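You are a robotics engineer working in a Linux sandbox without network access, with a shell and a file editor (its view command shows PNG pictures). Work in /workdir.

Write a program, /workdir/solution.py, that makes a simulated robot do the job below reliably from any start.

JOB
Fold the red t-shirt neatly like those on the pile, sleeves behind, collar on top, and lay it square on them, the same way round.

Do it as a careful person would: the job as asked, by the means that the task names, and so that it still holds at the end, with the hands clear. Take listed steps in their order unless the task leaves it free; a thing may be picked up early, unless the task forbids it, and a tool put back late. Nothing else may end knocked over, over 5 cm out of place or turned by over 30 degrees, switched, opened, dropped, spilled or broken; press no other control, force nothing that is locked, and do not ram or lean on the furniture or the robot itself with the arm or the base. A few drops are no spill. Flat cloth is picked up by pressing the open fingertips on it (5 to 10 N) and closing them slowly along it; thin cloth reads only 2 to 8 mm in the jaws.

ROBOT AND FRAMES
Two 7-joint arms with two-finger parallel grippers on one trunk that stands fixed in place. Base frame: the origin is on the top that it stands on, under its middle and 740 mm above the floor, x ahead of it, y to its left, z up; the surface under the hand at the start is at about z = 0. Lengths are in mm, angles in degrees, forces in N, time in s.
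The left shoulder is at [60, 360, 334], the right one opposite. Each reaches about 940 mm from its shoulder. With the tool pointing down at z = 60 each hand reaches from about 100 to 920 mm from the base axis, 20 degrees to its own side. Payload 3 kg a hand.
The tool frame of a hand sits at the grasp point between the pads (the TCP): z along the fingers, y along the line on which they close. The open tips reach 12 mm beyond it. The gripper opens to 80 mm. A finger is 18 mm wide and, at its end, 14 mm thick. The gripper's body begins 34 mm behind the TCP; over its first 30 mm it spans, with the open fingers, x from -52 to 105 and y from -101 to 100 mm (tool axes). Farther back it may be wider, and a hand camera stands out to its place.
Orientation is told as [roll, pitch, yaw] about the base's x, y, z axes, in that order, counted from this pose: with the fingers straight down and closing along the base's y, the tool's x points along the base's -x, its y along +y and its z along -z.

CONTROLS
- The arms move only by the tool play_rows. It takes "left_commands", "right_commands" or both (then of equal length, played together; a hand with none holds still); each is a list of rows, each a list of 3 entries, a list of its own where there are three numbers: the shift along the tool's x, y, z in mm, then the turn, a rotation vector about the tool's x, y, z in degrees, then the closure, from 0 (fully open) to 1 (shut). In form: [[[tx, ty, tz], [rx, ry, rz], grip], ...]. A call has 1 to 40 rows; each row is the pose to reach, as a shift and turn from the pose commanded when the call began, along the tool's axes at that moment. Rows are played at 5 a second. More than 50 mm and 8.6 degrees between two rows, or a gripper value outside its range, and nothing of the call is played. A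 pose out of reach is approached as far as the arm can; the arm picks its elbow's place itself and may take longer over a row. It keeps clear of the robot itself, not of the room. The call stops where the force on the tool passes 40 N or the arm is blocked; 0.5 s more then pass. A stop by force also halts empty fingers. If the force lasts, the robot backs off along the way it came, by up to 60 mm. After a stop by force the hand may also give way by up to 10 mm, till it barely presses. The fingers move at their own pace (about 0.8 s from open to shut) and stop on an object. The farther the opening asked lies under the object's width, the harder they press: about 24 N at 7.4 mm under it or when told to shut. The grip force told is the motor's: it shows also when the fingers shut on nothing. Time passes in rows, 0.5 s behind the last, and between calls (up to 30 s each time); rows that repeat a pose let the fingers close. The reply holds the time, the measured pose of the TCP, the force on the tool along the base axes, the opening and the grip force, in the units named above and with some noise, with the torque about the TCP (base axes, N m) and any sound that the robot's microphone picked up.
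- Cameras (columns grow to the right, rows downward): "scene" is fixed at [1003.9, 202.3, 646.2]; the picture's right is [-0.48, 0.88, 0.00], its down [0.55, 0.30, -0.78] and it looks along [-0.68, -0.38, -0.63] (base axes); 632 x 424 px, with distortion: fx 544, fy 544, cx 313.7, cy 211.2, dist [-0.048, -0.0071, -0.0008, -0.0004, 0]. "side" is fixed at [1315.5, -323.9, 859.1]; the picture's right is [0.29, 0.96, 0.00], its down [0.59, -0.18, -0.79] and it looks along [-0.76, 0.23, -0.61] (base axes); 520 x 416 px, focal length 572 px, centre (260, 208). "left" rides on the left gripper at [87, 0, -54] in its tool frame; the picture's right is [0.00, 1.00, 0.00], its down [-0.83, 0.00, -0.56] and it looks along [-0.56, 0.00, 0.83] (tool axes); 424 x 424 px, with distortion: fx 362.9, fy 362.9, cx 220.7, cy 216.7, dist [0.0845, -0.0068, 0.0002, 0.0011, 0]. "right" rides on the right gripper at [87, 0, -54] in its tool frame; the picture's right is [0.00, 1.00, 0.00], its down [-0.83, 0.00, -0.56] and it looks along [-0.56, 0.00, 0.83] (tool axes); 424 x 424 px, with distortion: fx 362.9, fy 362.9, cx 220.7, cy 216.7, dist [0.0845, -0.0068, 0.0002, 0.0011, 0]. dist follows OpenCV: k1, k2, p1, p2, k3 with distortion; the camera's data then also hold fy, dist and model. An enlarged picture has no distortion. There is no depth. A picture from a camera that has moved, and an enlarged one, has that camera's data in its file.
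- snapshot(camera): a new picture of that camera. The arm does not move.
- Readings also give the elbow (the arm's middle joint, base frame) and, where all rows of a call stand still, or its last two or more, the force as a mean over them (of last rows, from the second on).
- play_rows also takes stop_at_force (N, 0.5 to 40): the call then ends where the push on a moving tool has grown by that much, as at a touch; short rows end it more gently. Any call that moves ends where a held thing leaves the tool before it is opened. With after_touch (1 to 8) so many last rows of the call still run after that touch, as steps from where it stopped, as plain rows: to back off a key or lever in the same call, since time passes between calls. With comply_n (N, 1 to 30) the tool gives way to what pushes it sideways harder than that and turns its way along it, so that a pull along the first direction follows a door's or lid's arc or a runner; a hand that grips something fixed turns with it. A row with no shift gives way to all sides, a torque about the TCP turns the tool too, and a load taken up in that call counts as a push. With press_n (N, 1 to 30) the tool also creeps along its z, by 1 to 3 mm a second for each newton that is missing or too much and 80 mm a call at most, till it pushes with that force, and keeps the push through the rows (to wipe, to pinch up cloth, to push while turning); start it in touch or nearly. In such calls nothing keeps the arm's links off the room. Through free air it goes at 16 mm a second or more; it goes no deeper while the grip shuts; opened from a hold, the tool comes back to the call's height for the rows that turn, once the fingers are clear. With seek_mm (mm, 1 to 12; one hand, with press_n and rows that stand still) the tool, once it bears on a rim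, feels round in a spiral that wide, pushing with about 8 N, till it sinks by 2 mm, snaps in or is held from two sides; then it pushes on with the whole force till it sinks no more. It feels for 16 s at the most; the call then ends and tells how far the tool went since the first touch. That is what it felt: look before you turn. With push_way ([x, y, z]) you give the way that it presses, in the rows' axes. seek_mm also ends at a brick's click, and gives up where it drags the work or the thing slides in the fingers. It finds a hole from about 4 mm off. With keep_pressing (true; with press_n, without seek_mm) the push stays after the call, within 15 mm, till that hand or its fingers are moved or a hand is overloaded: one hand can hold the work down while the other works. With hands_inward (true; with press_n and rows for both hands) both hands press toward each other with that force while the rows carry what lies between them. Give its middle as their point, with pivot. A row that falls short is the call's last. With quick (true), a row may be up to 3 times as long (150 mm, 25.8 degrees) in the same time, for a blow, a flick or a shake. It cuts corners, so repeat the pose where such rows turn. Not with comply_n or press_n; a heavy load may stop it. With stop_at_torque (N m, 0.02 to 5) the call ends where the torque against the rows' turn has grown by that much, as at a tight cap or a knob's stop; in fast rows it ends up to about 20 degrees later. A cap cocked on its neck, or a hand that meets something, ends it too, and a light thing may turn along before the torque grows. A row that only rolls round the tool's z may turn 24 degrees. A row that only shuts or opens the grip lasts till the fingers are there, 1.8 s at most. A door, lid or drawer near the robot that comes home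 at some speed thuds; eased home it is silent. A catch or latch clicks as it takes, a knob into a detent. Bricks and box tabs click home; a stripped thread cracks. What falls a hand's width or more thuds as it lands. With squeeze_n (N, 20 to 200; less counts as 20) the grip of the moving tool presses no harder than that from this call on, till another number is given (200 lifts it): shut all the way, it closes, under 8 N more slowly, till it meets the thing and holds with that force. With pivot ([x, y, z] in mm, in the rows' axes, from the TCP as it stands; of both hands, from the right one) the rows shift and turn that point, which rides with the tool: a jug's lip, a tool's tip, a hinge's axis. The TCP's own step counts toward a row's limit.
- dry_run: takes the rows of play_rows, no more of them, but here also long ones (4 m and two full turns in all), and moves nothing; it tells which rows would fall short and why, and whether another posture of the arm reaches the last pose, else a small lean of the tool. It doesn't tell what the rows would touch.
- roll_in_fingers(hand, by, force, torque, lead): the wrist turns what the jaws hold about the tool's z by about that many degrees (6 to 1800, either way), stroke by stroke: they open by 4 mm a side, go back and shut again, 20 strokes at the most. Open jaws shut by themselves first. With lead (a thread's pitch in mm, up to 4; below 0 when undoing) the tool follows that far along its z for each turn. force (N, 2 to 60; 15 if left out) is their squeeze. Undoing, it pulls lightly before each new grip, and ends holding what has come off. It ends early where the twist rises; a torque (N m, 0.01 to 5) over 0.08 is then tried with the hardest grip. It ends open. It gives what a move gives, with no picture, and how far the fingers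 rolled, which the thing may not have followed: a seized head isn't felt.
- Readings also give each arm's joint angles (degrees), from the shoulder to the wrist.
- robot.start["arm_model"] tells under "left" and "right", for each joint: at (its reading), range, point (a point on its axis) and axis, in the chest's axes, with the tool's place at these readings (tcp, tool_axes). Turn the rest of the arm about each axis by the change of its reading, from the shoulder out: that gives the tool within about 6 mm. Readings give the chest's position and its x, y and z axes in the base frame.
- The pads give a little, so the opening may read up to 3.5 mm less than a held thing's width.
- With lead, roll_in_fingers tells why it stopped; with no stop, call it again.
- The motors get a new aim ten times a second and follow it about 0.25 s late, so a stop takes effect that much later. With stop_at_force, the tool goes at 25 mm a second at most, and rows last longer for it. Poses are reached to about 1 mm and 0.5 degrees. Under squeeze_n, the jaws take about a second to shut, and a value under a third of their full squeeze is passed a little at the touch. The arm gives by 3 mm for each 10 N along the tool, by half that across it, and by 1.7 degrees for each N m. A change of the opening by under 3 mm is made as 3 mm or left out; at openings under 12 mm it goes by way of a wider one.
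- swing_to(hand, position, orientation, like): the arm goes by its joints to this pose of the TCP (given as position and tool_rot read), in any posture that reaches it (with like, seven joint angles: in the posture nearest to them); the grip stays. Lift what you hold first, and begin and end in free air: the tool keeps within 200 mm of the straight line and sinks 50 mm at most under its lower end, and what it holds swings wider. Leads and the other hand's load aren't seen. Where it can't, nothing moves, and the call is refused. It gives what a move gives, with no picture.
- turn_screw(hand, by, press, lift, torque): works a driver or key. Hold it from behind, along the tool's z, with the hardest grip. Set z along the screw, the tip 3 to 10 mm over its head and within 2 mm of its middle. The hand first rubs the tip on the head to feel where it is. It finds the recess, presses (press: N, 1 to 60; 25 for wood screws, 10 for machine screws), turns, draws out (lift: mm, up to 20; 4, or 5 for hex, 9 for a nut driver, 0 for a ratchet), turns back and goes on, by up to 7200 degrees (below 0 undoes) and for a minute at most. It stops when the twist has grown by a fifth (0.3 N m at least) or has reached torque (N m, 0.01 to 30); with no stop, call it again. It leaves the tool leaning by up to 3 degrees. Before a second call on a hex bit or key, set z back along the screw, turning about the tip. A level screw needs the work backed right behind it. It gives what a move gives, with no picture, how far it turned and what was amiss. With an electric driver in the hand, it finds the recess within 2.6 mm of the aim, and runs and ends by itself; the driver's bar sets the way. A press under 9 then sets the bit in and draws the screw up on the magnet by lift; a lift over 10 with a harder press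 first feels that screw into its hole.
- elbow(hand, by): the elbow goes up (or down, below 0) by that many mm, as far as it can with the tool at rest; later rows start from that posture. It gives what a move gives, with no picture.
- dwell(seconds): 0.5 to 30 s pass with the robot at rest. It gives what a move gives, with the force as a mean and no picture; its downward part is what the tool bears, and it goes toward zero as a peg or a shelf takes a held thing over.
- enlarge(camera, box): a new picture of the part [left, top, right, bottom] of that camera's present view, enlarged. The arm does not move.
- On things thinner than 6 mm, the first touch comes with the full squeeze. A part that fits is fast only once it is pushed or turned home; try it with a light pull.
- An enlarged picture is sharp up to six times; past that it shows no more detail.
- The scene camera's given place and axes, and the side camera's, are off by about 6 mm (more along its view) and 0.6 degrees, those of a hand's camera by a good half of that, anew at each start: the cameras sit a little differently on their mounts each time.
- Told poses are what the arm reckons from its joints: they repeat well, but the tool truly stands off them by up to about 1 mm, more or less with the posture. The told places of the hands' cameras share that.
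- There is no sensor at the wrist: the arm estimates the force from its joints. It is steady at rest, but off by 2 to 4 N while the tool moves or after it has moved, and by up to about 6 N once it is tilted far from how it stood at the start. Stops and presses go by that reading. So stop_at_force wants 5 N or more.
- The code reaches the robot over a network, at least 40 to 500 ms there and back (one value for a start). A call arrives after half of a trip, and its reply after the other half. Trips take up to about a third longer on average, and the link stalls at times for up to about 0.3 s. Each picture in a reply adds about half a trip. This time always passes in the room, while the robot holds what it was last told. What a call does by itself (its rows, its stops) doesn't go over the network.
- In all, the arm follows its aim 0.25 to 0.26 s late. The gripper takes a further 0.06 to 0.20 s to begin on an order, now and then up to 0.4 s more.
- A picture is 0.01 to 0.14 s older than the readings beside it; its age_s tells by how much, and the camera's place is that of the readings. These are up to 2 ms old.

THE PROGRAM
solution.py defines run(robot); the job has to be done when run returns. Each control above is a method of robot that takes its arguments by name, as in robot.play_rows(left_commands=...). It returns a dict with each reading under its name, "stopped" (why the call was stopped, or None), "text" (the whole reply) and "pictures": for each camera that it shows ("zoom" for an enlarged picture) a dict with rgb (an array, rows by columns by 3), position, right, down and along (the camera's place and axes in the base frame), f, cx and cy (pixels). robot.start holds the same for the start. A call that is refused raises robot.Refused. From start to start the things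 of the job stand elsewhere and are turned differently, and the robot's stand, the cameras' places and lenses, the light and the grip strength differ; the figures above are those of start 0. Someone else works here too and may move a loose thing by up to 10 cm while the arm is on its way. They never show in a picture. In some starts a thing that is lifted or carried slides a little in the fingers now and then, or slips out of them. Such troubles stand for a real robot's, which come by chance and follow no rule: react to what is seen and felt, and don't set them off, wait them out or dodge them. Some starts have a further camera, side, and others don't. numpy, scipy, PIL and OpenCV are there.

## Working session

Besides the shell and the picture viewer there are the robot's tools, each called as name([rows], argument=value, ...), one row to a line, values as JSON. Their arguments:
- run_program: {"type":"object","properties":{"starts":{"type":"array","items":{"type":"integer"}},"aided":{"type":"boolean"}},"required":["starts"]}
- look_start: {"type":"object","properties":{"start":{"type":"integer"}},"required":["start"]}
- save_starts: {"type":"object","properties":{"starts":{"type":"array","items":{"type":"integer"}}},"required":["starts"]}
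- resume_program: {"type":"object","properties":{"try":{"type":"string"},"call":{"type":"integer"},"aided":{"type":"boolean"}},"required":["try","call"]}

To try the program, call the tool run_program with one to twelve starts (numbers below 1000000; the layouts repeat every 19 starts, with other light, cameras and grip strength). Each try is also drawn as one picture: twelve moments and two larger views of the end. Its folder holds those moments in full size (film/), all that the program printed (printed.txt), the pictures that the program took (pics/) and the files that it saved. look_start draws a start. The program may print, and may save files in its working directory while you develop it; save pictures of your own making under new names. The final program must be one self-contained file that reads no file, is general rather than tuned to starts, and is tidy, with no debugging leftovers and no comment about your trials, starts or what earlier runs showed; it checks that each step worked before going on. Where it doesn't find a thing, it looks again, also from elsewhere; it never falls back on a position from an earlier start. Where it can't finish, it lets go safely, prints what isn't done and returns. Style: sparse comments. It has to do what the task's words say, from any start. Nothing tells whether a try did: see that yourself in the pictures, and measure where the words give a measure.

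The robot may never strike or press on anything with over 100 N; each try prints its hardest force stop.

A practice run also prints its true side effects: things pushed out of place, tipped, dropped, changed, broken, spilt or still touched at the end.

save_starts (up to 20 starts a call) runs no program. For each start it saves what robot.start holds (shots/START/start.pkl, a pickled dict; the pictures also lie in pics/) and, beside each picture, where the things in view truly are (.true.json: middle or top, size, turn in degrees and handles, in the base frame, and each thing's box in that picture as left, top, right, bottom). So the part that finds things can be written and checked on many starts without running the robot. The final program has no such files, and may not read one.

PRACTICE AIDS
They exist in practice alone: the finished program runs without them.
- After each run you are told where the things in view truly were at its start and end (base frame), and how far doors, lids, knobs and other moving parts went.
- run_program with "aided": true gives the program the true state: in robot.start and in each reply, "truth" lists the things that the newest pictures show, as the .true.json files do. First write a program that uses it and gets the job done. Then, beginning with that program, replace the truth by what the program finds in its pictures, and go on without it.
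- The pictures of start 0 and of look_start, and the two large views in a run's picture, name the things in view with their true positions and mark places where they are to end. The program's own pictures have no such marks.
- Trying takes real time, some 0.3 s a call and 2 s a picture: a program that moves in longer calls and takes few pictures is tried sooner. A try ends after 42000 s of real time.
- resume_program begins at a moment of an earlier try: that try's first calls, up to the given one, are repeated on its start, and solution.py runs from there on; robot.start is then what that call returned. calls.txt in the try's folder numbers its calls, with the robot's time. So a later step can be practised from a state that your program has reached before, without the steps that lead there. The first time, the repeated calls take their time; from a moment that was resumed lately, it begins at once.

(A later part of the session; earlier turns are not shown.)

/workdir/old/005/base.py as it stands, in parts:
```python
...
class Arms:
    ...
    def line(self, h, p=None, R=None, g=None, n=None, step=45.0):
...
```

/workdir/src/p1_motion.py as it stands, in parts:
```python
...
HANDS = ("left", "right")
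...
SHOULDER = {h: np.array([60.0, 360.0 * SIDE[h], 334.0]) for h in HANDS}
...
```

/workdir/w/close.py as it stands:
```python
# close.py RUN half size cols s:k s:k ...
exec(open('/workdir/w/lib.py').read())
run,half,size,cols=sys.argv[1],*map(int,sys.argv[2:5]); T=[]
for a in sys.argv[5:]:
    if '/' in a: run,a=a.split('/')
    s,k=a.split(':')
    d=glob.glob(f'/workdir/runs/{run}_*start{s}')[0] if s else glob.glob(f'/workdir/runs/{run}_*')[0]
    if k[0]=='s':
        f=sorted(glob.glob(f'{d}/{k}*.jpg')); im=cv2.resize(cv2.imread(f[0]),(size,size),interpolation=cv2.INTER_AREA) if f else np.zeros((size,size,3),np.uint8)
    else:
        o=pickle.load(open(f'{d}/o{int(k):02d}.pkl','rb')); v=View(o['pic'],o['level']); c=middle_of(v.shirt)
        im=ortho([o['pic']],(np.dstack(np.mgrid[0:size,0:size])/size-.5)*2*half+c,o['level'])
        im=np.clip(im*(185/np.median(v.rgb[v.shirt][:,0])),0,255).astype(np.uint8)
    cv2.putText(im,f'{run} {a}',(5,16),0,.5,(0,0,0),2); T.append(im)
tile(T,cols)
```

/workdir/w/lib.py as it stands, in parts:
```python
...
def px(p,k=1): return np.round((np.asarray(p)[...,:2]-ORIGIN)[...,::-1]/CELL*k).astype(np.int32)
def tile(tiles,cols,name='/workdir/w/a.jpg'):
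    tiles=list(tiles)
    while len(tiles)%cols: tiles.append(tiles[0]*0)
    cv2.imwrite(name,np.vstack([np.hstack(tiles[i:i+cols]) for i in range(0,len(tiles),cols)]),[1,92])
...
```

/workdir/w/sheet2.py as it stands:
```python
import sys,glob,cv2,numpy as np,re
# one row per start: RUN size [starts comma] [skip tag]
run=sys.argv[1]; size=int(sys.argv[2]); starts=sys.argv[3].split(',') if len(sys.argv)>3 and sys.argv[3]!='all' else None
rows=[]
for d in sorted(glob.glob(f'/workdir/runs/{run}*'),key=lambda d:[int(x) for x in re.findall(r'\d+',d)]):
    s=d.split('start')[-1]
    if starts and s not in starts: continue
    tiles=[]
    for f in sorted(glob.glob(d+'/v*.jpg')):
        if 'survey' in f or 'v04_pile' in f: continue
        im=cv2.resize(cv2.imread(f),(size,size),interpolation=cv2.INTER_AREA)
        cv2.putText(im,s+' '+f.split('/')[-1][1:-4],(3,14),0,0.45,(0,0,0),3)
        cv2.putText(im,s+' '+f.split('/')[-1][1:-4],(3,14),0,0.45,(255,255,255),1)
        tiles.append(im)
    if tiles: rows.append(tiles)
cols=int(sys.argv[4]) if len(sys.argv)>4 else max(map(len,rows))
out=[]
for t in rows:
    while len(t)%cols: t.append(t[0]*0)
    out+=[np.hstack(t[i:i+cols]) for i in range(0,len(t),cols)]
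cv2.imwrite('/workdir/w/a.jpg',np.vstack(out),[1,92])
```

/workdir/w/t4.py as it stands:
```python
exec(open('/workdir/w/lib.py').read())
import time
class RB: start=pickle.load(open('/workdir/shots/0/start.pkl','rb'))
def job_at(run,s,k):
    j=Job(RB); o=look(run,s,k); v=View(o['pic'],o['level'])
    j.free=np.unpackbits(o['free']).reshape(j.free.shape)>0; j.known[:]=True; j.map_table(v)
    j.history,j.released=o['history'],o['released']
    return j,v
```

View /workdir/w/a.jpg

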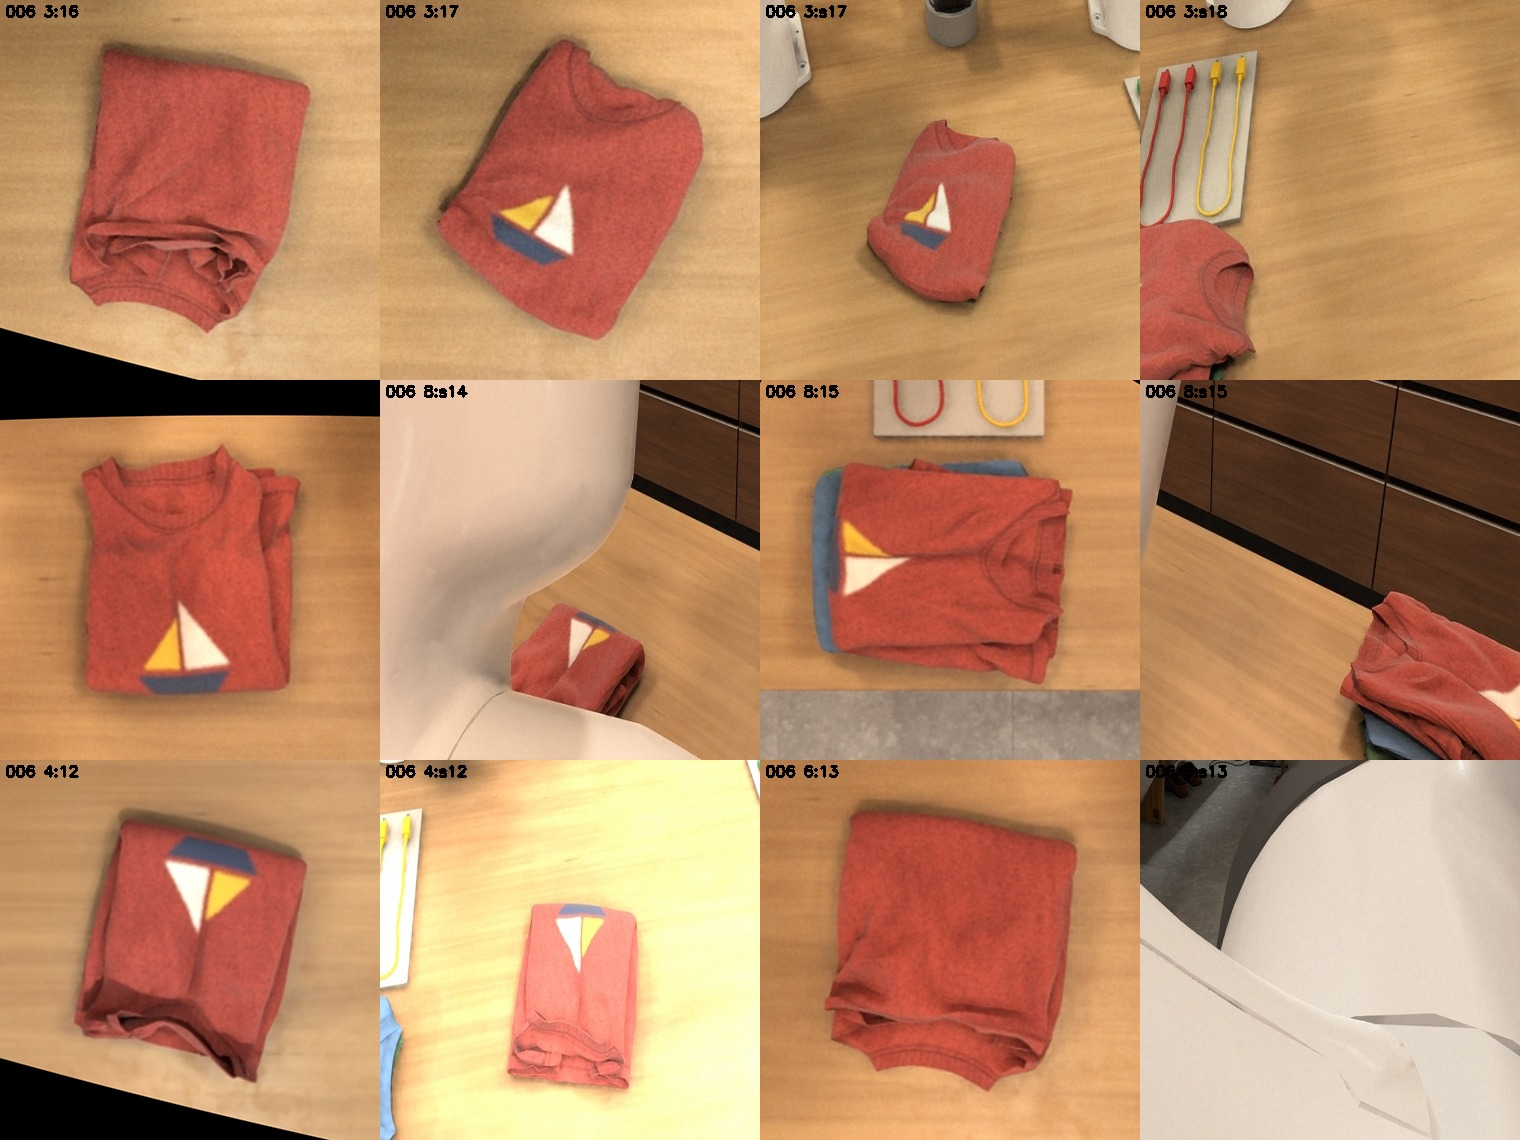

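```bash
cd /workdir; python3 w/close.py 006 280 500 3 4:9 8:11 3:13 4:11 8:13 3:15 6:10 5:10 8:s13; grep -v '^ #' runs/006_start8/log.txt; sed -n '/carry fold_sides/,$p' runs/006_start8/log.txt | grep '^ #' | cut -c1-150
```

```text
== look 1 survey call2 0.22 65.0
== look 2 survey call4 0.22 65.0
== look 3 survey call6 0.22 65.0
== look 4 pile call8 0.22 65.0
pile [623, -559] 92 [178, 213]
== look 5 shirt call10 0.22 65.0
>> carry hang 38 {'l': [[503, -161, 14, -44, 0], [267, -177, 20, -45, 0]]}
== look 6 shirt call20 0.42 48.0
>> carry hang 37 {'l': [[480, 107, 14, -28, 0], [367, -306, 20, -30, 0]]}
== look 7 shirt call30 0.36 48.0
>> carry ends 33 {'l': [[579, 90, 14, -119, 0], [688, 68, 20, -120, 0]], 'r': [[371, -286, 14, 61, 8], [474, -303, 20, 60, 0]]}
== look 8 shirt call41 0.77 41.0
== look 9 shirt call43 0.77 41.0
>> carry hem 18 {'r': [[247, -98, 14, 59, 6], [287, -192, 20, 90, 21]], 'l': [[392, 141, 14, -121, 0], [286, 88, 20, -90, 0]]}
== look 10 shirt call52 0.94 35.0
== look 11 shirt call55 0.94 35.0
flat [260, -45] 1 [197, 193]
>> carry fold_sides 26 {'l': [[290, -187, 14, 1, 0], [289, -107, 24, 1, 0]], 'r': [[600, -216, 14, 1, 0], [598, -70, 24, 1, 0]]}
== look 12 shirt call64 0.7 32.0
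>> carry fold_sides 32 {'r': [[287, 82, 14, 180, 0], [287, 2, 24, 180, 0]], 'l': [[596, 118, 14, 0, 0], [596, -34, 24, 0, 0]]}
== look 13 shirt call72 0.51 37.0
strip [255, -54] 1 [[-109, 75], [-97, 79], [-86, 80], [-79, 81]] [1, 435]
>> carry half0 22 {'l': [[655, 24, 14, -89, -8], [303, 15, 34, -89, -8]], 'r': [[658, -112, 14, 91, -8], [306, -121, 34, 91, -8]]}
== look 14 shirt call83 0.26 47.0
packet [359, -43] -179 [194, 220] 0.86
>> carry move0 39 {'r': [[447, -42, 14, 91, 0], [626, -624, 66, 2, 0]]}
== look 15 shirt call93 0.25 82.0
placed [630, -539] 82 [184, 213] 0.89
 #56 rise elbow[8, 402, 654] R1784 t163.0 l[430, 500] z259.4 w79.7 F-4 ['left hand out of reach, approached as far as the arm can: row 1']
 #57 travel n37 R1801 t171.7 l[291, -187] z99.0 w28.8 F1 r[600, -216] z100.3 w27.0 F-1 
 #58 pinch n6 R1824 t174.2 l[290, -187] z23.4 w27.7 F-1 r[599, -216] z22.9 w27.0 F1 
 #59 pinch n5 R1855 t176.0 l[291, -188] z14.9 w27.9 F8 r[600, -216] z16.2 w27.0 F5 
 #60 pinch n4 R1954 t178.8 l[290, -187] z15.7 w3.8 F0 r[599, -216] z19.2 w3.6 F1 
 #61 carry n10 R2102 t181.6 l[289, -107] z24.9 w3.8 F0 r[597, -69] z24.7 w3.6 F2 
 #62 let_go n8 R2169 t184.0 l[289, -92] z100.1 w27.7 F-2 r[597, -55] z100.2 w27.7 F1 
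 #63 travel n17 R2177 t188.2 l[429, 500] z261.1 w79.7 F-1 r[557, -92] z504.3 w79.7 F-1 
 #65 travel n32 R2194 t196.3 l[597, 118] z98.6 w29.9 F-2 r[287, 82] z98.7 w29.7 F0 
 #66 pinch n6 R2224 t198.8 l[596, 119] z23.5 w26.8 F-1 r[288, 81] z23.1 w26.6 F1 
 #67 pinch n5 R2253 t200.6 l[597, 118] z15.1 w26.6 F7 r[288, 82] z15.5 w26.8 F7 
 #68 pinch n4 R2386 t208.3 l[596, 118] z16.0 w3.2 F-1 r[288, 82] z17.9 w2.2 F2 
 #69 carry n11 R2451 t211.3 l[596, -35] z24.0 w3.2 F-0 r[288, 2] z23.9 w2.2 F3 
 #70 let_go n8 R2491 t213.7 l[597, -49] z100.2 w28.3 F-2 r[287, -13] z100.1 w28.1 F-0 
 #71 travel n16 R2499 t217.7 l[429, 500] z259.8 w79.9 F-2 r[390, 25] z503.6 w79.0 F-0 
 #75 rise elbow[21, -350, 658] R2509 t221.4 r[389, 25] z503.7 w79.0 F0 ['right hand out of reach, approached as far as the arm can: row 1']
 #76 travel n16 R2519 t226.2 l[655, 24] z99.7 w32.0 F-2 r[658, -112] z100.1 w31.9 F-0 
 #77 pinch n6 R2550 t228.1 l[656, 23] z23.6 w32.0 F-0 r[658, -113] z23.4 w31.9 F1 
 #78 pinch n5 R2593 t229.9 l[657, 21] z16.4 w32.0 F8 r[659, -111] z17.1 w32.0 F8 
 #79 pinch n4 R2650 t232.2 l[656, 20] z17.1 w10.4 F-0 r[659, -112] z17.8 w13.1 F4 !!['stopped in row 2 (right hand): the held thing left the tool; the
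 #80 carry n18 R2758 t236.6 l[303, 16] z33.1 w2.9 F-0 r[306, -121] z33.6 w4.7 F3 
 #81 let_go n8 R2817 t239.0 l[286, 16] z109.1 w31.7 F-3 r[290, -121] z108.6 w32.2 F1 
 #82 travel n14 R2843 t242.6 l[431, 500] z258.9 w79.7 F-2 r[473, 40] z384.6 w79.2 F-0 
 #86 travel n8 R2854 t246.6 l[430, 500] z259.7 w79.7 F-3 r[447, -41] z100.3 w41.2 F1 
 #87 pinch n6 R2893 t249.1 r[447, -43] z23.3 w38.3 F3 
 #88 pinch n5 R2941 t250.8 r[447, -42] z20.4 w38.3 F6 
 #89 pinch n4 R3143 t258.2 r[448, -42] z23.5 w6.7 F2 
 #90 carry n31 R3309 t265.2 r[625, -624] z65.3 w6.5 F3 
 #91 let_go n8 R3351 t267.6 r[625, -644] z141.2 w39.6 F1 
 #92 travel n13 R3358 t271.0 l[429, 500] z260.0 w79.7 F-3 r[664, -490] z385.0 w79.6 F1 
 #95 travel n11 R3368 t275.2 l[430, 500] z260.1 w79.7 F-2 r[430, -500] z259.2 w79.6 F1 
```

View /workdir/w/a.jpg

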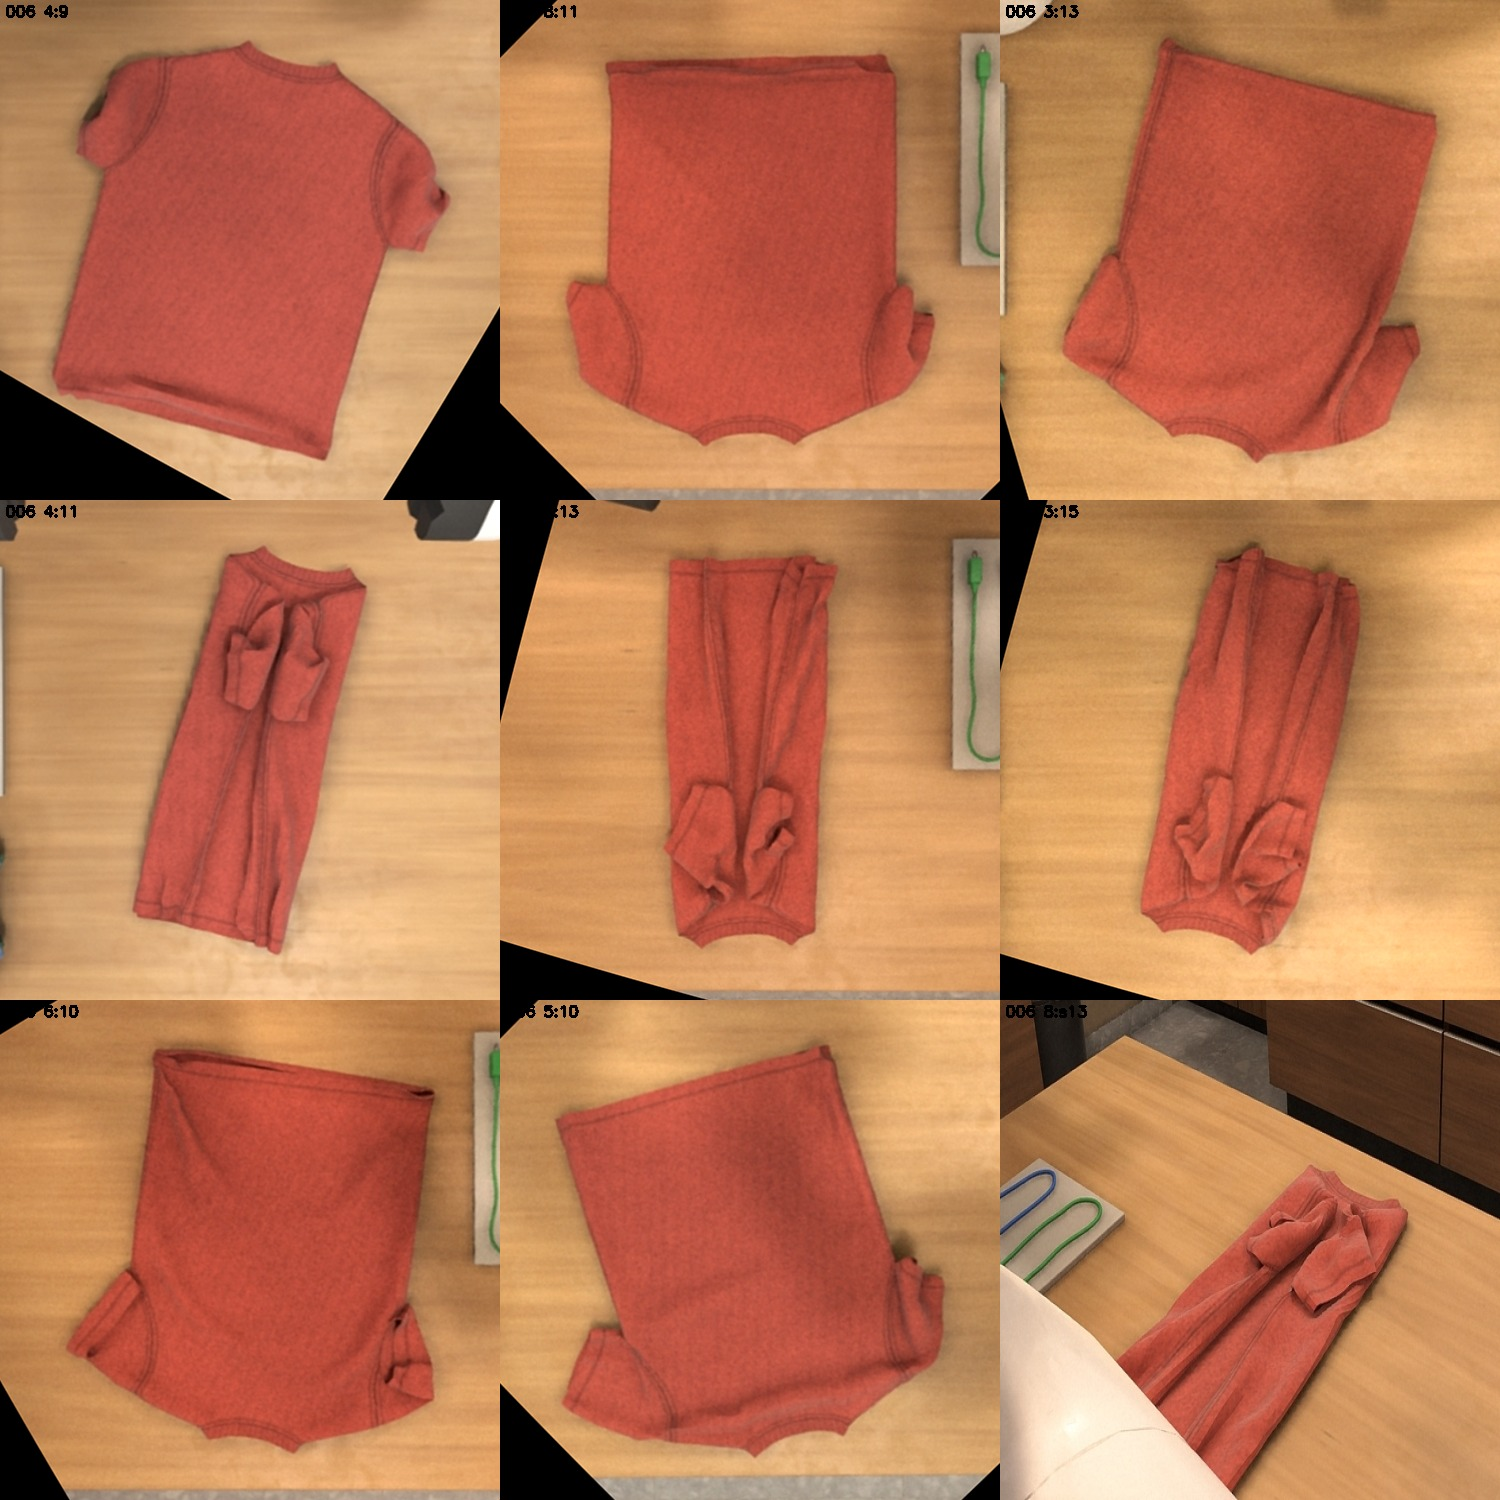

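```bash
cd /workdir; for f in runs/00[56]_start*/log.txt; do grep -H -B2 -i 'force' $f | cut -c6-260; done | head -80; cat runs/006_start8/printed.txt | head -20
```

```text
005_start0/log.txt- #29 pinch n3 R801 t48.3 r[397, -199] z16.6 w32.2 F0 
005_start0/log.txt- #30 pinch n3 R838 t49.5 r[397, -199] z14.7 w32.2 F2 
005_start0/log.txt: #31 pinch n3 R865 t50.4 r[398, -198] z14.6 w31.8 F4 !!['stopped in row 2 (right hand): the force on the tool passed its limit at 52 N (the readings are from after the stop); the commanded pose is now the measured one']
005_start2/log.txt-choose [427, -248] -37.5 [-53, 25]
005_start2/log.txt-carry margin -53 {'right': [[478, -14, 14, 15], [562, -72, 22, 52]], 'left': [[49, -127, 14, -165], [292, -425, 22, -127]]}
005_start2/log.txt: #42 travel n31 R1814 t95.5 l[413, 93] z178.8 w52.7 F-0 r[476, -23] z99.5 w32.2 F2 !!['left hand out of reach, approached as far as the arm can: row 21 (row 21: the arm would meet the other arm; short by 19.0 mm and 3.0 degrees)', 'stop
005_start9/log.txt- #46 pinch n3 R1876 t102.5 l[345, 140] z15.4 w31.5 F3 r[235, -118] z15.0 w33.0 F0 
005_start9/log.txt- #47 pinch n3 R1925 t104.4 l[345, 140] z15.1 w31.2 F5 r[235, -118] z14.5 w33.0 F4 
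005_start9/log.txt: #48 pinch n8 R2003 t107.8 l[345, 140] z15.3 w2.4 F4 r[235, -119] z15.7 w3.6 F1 !!['stopped in row 3 (right hand): the force on the tool passed its limit at 53 N (the readings are from after the stop); the commanded pose is now the meas
006_start10/log.txt- #45 pinch n6 R1448 t131.1 l[252, 188] z23.0 w32.3 F1 r[382, -220] z23.4 w32.6 F0 
006_start10/log.txt- #46 pinch n5 R1483 t133.2 l[252, 191] z17.6 w32.3 F9 r[383, -220] z15.5 w29.8 F3 
006_start10/log.txt: #47 pinch n3 R1521 t135.4 l[252, 191] z18.0 w32.3 F3 r[384, -220] z15.4 w32.2 F2 !!['stopped in row 3 (right hand): the force on the tool passed its limit at 53 N (the readings are from after the stop); the commanded pose is now the m
006_start11/log.txt- #69 pinch n5 R2661 t214.9 l[283, 115] z16.8 w32.2 F-0 r[313, -158] z17.8 w32.1 F2 
006_start11/log.txt- #70 pinch n3 R2693 t216.4 l[283, 115] z14.9 w32.0 F11 r[313, -158] z15.5 w32.1 F5 
006_start11/log.txt: #71 pinch n4 R2744 t218.6 l[284, 116] z16.0 w13.4 F3 r[312, -158] z16.0 w10.4 F4 !!['stopped in row 2 (left hand): the force on the tool passed its limit at 50 N (the readings are from after the stop); the commanded pose is now the me
006_start2/log.txt- #34 pinch n5 R1049 t97.1 r[347, -286] z18.5 w30.4 F3 
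006_start2/log.txt- #35 pinch n3 R1071 t98.5 r[348, -286] z15.9 w30.2 F3 
006_start2/log.txt: #36 pinch n3 R1109 t101.0 r[347, -285] z15.5 w29.8 F5 !!['stopped in row 3 (right hand): the force on the tool passed its limit at 54 N (the readings are from after the stop); the commanded pose is now the measured one']
006_start3/log.txt- #34 pinch n6 R999 t96.4 l[367, 176] z22.9 w33.0 F0 r[590, -198] z23.0 w31.6 F0 
006_start3/log.txt- #35 pinch n5 R1033 t98.3 l[367, 177] z14.2 w31.0 F30 r[591, -197] z15.6 w31.6 F9 
006_start3/log.txt: #36 pinch n4 R1054 t99.4 l[368, 176] z14.5 w21.0 F6 r[592, -197] z16.7 w11.8 F1 !!['stopped in row 1 (left hand): the force on the tool passed its limit at 50 N (the readings are from after the stop); the commanded pose is now the meas
006_start7/log.txt- #57 pinch n5 R1965 t171.8 l[377, 99] z17.2 w32.0 F4 r[236, -139] z16.1 w31.5 F6 
006_start7/log.txt- #58 pinch n3 R1983 t173.2 l[377, 98] z16.7 w32.0 F7 r[236, -139] z15.8 w31.5 F12 
006_start7/log.txt: #59 pinch n4 R2007 t174.6 l[378, 98] z17.4 w19.6 F2 r[237, -139] z16.1 w20.1 F6 !!['stopped in row 1 (right hand): the force on the tool passed its limit at 48 N (the readings are from after the stop); the commanded pose is now the mea

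006_start7/log.txt- #77 pinch n6 R2761 t233.1 l[446, 36] z22.9 w31.5 F-0 r[191, -66] z22.7 w31.5 F1 
006_start7/log.txt- #78 pinch n5 R2792 t234.8 l[446, 36] z15.2 w31.3 F8 r[190, -67] z15.2 w31.5 F0 
006_start7/log.txt: #79 pinch n3 R2816 t236.3 l[446, 36] z15.6 w31.5 F2 r[191, -66] z14.7 w31.5 F3 !!['stopped in row 3 (right hand): the force on the tool passed its limit at 49 N (the readings are from after the stop); the commanded pose is now the meas
006_start8/log.txt- #45 pinch n6 R1374 t127.7 l[392, 141] z23.2 w28.6 F-2 r[246, -98] z21.8 w29.9 F2 
006_start8/log.txt- #46 pinch n5 R1411 t130.0 l[392, 141] z15.1 w30.4 F11 r[246, -98] z16.2 w29.9 F2 
006_start8/log.txt: #47 pinch n3 R1431 t131.2 l[393, 141] z15.4 w30.2 F3 r[246, -98] z16.1 w29.9 F2 !!['stopped in row 2 (left hand): the force on the tool passed its limit at 56 N (the readings are from after the stop); the commanded pose is now the meas
006_start9/log.txt- #63 pinch n6 R2393 t204.5 r[307, -127] z23.3 w31.2 F-0 
006_start9/log.txt- #64 pinch n5 R2427 t206.3 r[308, -127] z15.0 w30.9 F3 
006_start9/log.txt: #65 pinch n3 R2451 t207.6 r[308, -127] z15.2 w31.2 F2 !!['stopped in row 3 (right hand): the force on the tool passed its limit at 51 N (the readings are from after the stop); the commanded pose is now the measured one']
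```

```bash
cd /workdir; python3 w/sheet2.py 006 200 0,1,2,7,9,10,11 10
```

```text
(no output)
```

View /workdir/w/a.jpg

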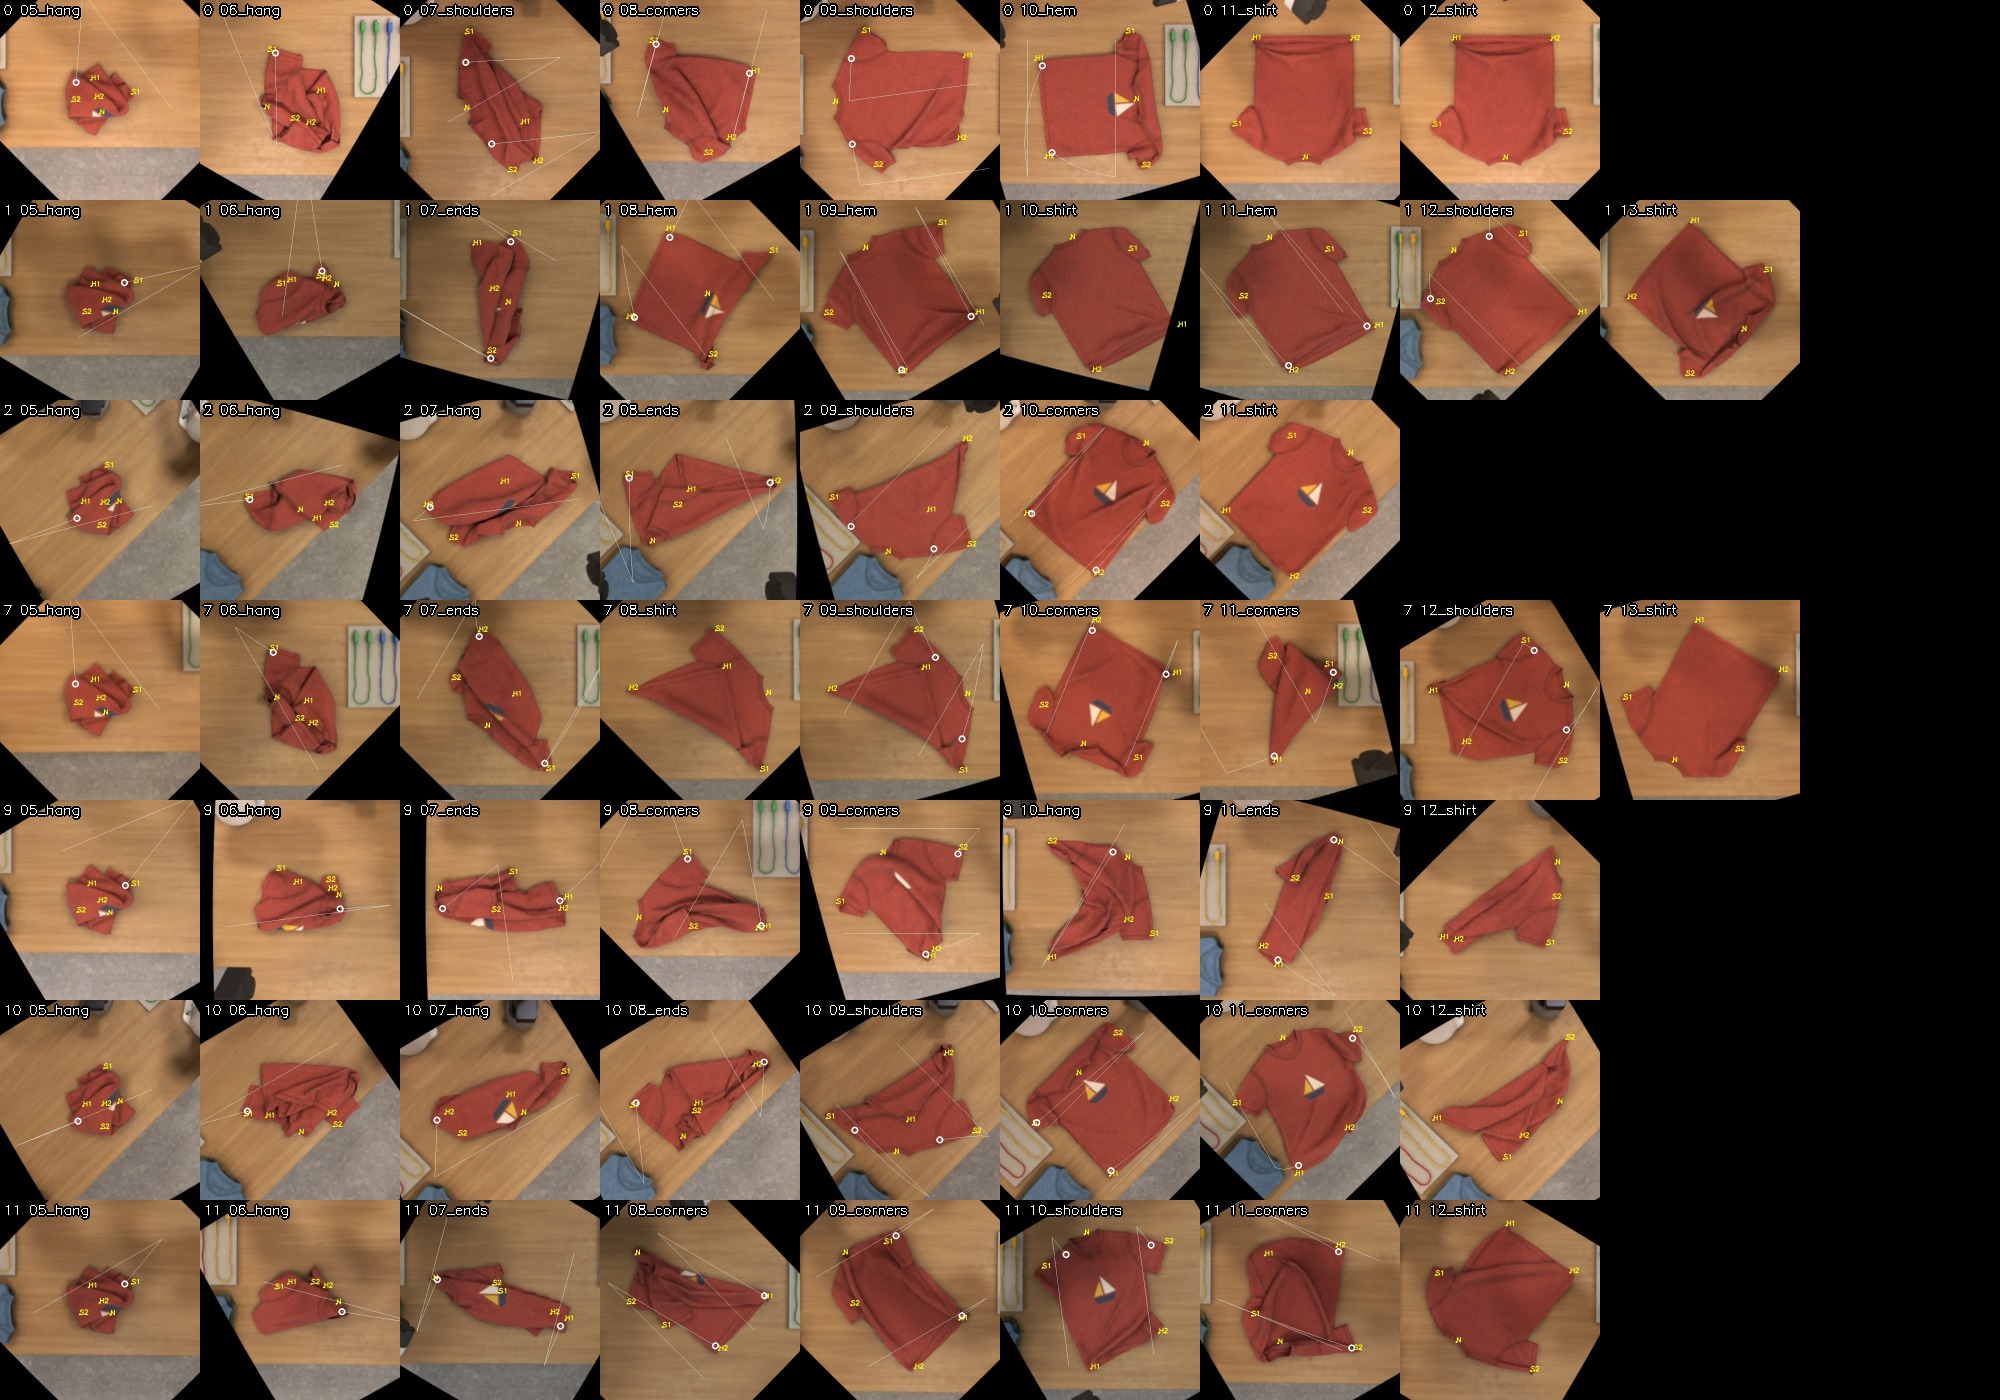

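```bash
cd /workdir; cp -r src old/006; cat w/t5.py; cat > w/t6.py <<'E'
exec(open('/workdir/w/t4.py').read())
T=[]
for s,k in ((2,11),(10,10),(0,12),(1,12),(3,12),(8,11)):
    j,v=job_at('006',s,k)
    im=np.where((j.clearance>0)[...,None],[150,200,230],[70,70,70]).astype(np.uint8)
    im[v.shirt]=(60,60,180)
    for p in ([0,0],SHOULDER['left'],SHOULDER['right']): cv2.circle(im,tuple(map(int,px(p))),10,(255,255,255),-1)
    for h in HANDS:
        for r in (280,780): cv2.circle(im,tuple(map(int,px(SHOULDER[h]))),r//2,(255,0,0),1)
    for x in range(0,1000,200): cv2.line(im,tuple(map(int,px([x,-900]))),tuple(map(int,px([x,900]))),(0,0,0),1)
    for y in range(-800,900,200): cv2.line(im,tuple(map(int,px([-200,y]))),tuple(map(int,px([1000,y]))),(0,0,0),1)
    T.append(cv2.resize(im,None,fx=.6,fy=.6,interpolation=cv2.INTER_AREA))
tile(T,3)
E
python3 w/t6.py; which gcc g++ cc; python3 -c "import torch" ; python3 - <<'E'
import json,glob
for s in range(19):
    T={}
    for f in glob.glob(f'/workdir/shots/{s}/pics/*.true.json'):
        d=json.load(open(f))
        for t in (d if isinstance(d,list) else d.get('things',[])): T[t['name']]=t
    print(s,[(n[:12],[int(x) for x in t['centre'][:2]],t.get('yaw')) for n,t in T.items() if 'blue t' in n or 'red t' in n or 'board' in n])
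E
```

```text
exec(open('/workdir/w/t4.py').read())
for s,k in [(0,9),(2,10),(2,11),(7,10),(10,10),(7,13),(0,12)]:
    j,v=job_at('006',s,k); fits=fit_pattern(v.shirt); f=next((f for f in fits if f.shows_hem()),None)
    print(s,k,round(fits[0].score,2),round(fits[0].shows(HEM,60),2),f is not None,v.face_up(),end=' ')
    f=f or fits[0]; pts=f.place([[140,20],[-140,20]]); print(pts.round().tolist(),'pinch',round(pinch_room(f,np.array([[140,20],[-140,20]]))))
    fr,cl=placements(j.clearance,[0,35]-np.clip(PATTERN,[-195,0],[195,999])); la=folding_room(Frame(fr.place([0,35]),fr.angle+180))
    for flip in (0,1):
        re_=best_room(spread_tracks(fr,pts,402,402,flip)); i=np.min([re_,cl,la],0).argmax(); print('   ',flip,fr.origin[i].round(),fr.angle[i],round(re_[i]),round(cl[i]),round(la[i]))
0 [('small red t-', [596, -58], None), ('folded blue ', [618, -447], 1.0), ('lead board', [365, 370], -90.0), ('cable board', [365, -430], -90.0)]
1 [('small red t-', [573, 31], None), ('folded blue ', [618, -347], 1.0), ('cable board', [365, -330], -90.0)]
2 [('small red t-', [326, 18], None), ('folded blue ', [647, -268], 46.0), ('cable board', [456, -435], -45.0)]
3 [('small red t-', [569, -19], None), ('folded blue ', [568, -447], 1.0), ('cable board', [315, -430], -90.0), ('lead board', [315, 370], -90.0)]
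4 [('small red t-', [557, -6], None), ('lead board', [365, 420], -90.0), ('folded blue ', [618, -397], 1.0), ('cable board', [365, -380], -90.0)]
5 [('small red t-', [584, 42], None), ('folded blue ', [568, -397], 1.0), ('lead board', [315, 420], -90.0), ('cable board', [315, -380], -90.0)]
6 [('small red t-', [547, -208], None), ('folded blue ', [568, -547], 1.0)]
7 [('small red t-', [585, -89], None), ('cable board', [365, -530], -90.0), ('folded blue ', [621, -550], 3.0), ('lead board', [365, 270], -90.0)]
8 [('small red t-', [547, -96], None), ('folded blue ', [619, -557], 1.0), ('cable board', [365, -530], -90.0), ('lead board', [365, 270], -90.0)]
9 [('small red t-', [582, -169], None), ('folded blue ', [621, -556], 0.0), ('cable board', [365, -530], -90.0), ('lead board', [365, 270], -90.0)]
10 [('small red t-', [337, 8], None), ('folded blue ', [659, -278], 47.0), ('cable board', [456, -435], -45.0)]
11 [('small red t-', [576, -29], None), ('folded blue ', [618, -397], 1.0), ('lead board', [365, 420], -90.0)]
12 [('small red t-', [567, -66], None), ('folded blue ', [572, -468], 1.0), ('cable board', [315, -430], -90.0), ('lead board', [315, 370], -90.0)]
13 [('small red t-', [550, -97], None), ('folded blue ', [568, -547], 1.0), ('cable board', [315, -530], -90.0), ('lead board', [315, 270], -90.0)]
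14 [('small red t-', [590, -123], None), ('folded blue ', [618, -505], -1.0), ('lead board', [365, 320], -90.0), ('cable board', [365, -480], -90.0)]
15 [('small red t-', [610, -70], None), ('folded blue ', [621, -496], 2.0), ('cable board', [365, -480], -90.0)]
16 [('small red t-', [612, 82], None), ('folded blue ', [618, -347], 1.0), ('lead board', [365, 470], -90.0)]
17 [('small red t-', [539, -141], None), ('folded blue ', [568, -497], 1.0), ('cable board', [315, -480], -90.0)]
18 [('small red t-', [356, -17], None), ('folded blue ', [647, -268], 46.0), ('cable board', [456, -435], -45.0)]which: no gcc in (/usr/local/sbin:/usr/local/bin:/usr/sbin:/usr/bin:/sbin:/bin)
which: no g++ in (/usr/local/sbin:/usr/local/bin:/usr/sbin:/usr/bin:/sbin:/bin)
which: no cc in (/usr/local/sbin:/usr/local/bin:/usr/sbin:/usr/bin:/sbin:/bin)
Traceback (most recent call last):
  File "<string>", line 1, in <module>
    import torch
ModuleNotFoundError: No module named 'torch'
```

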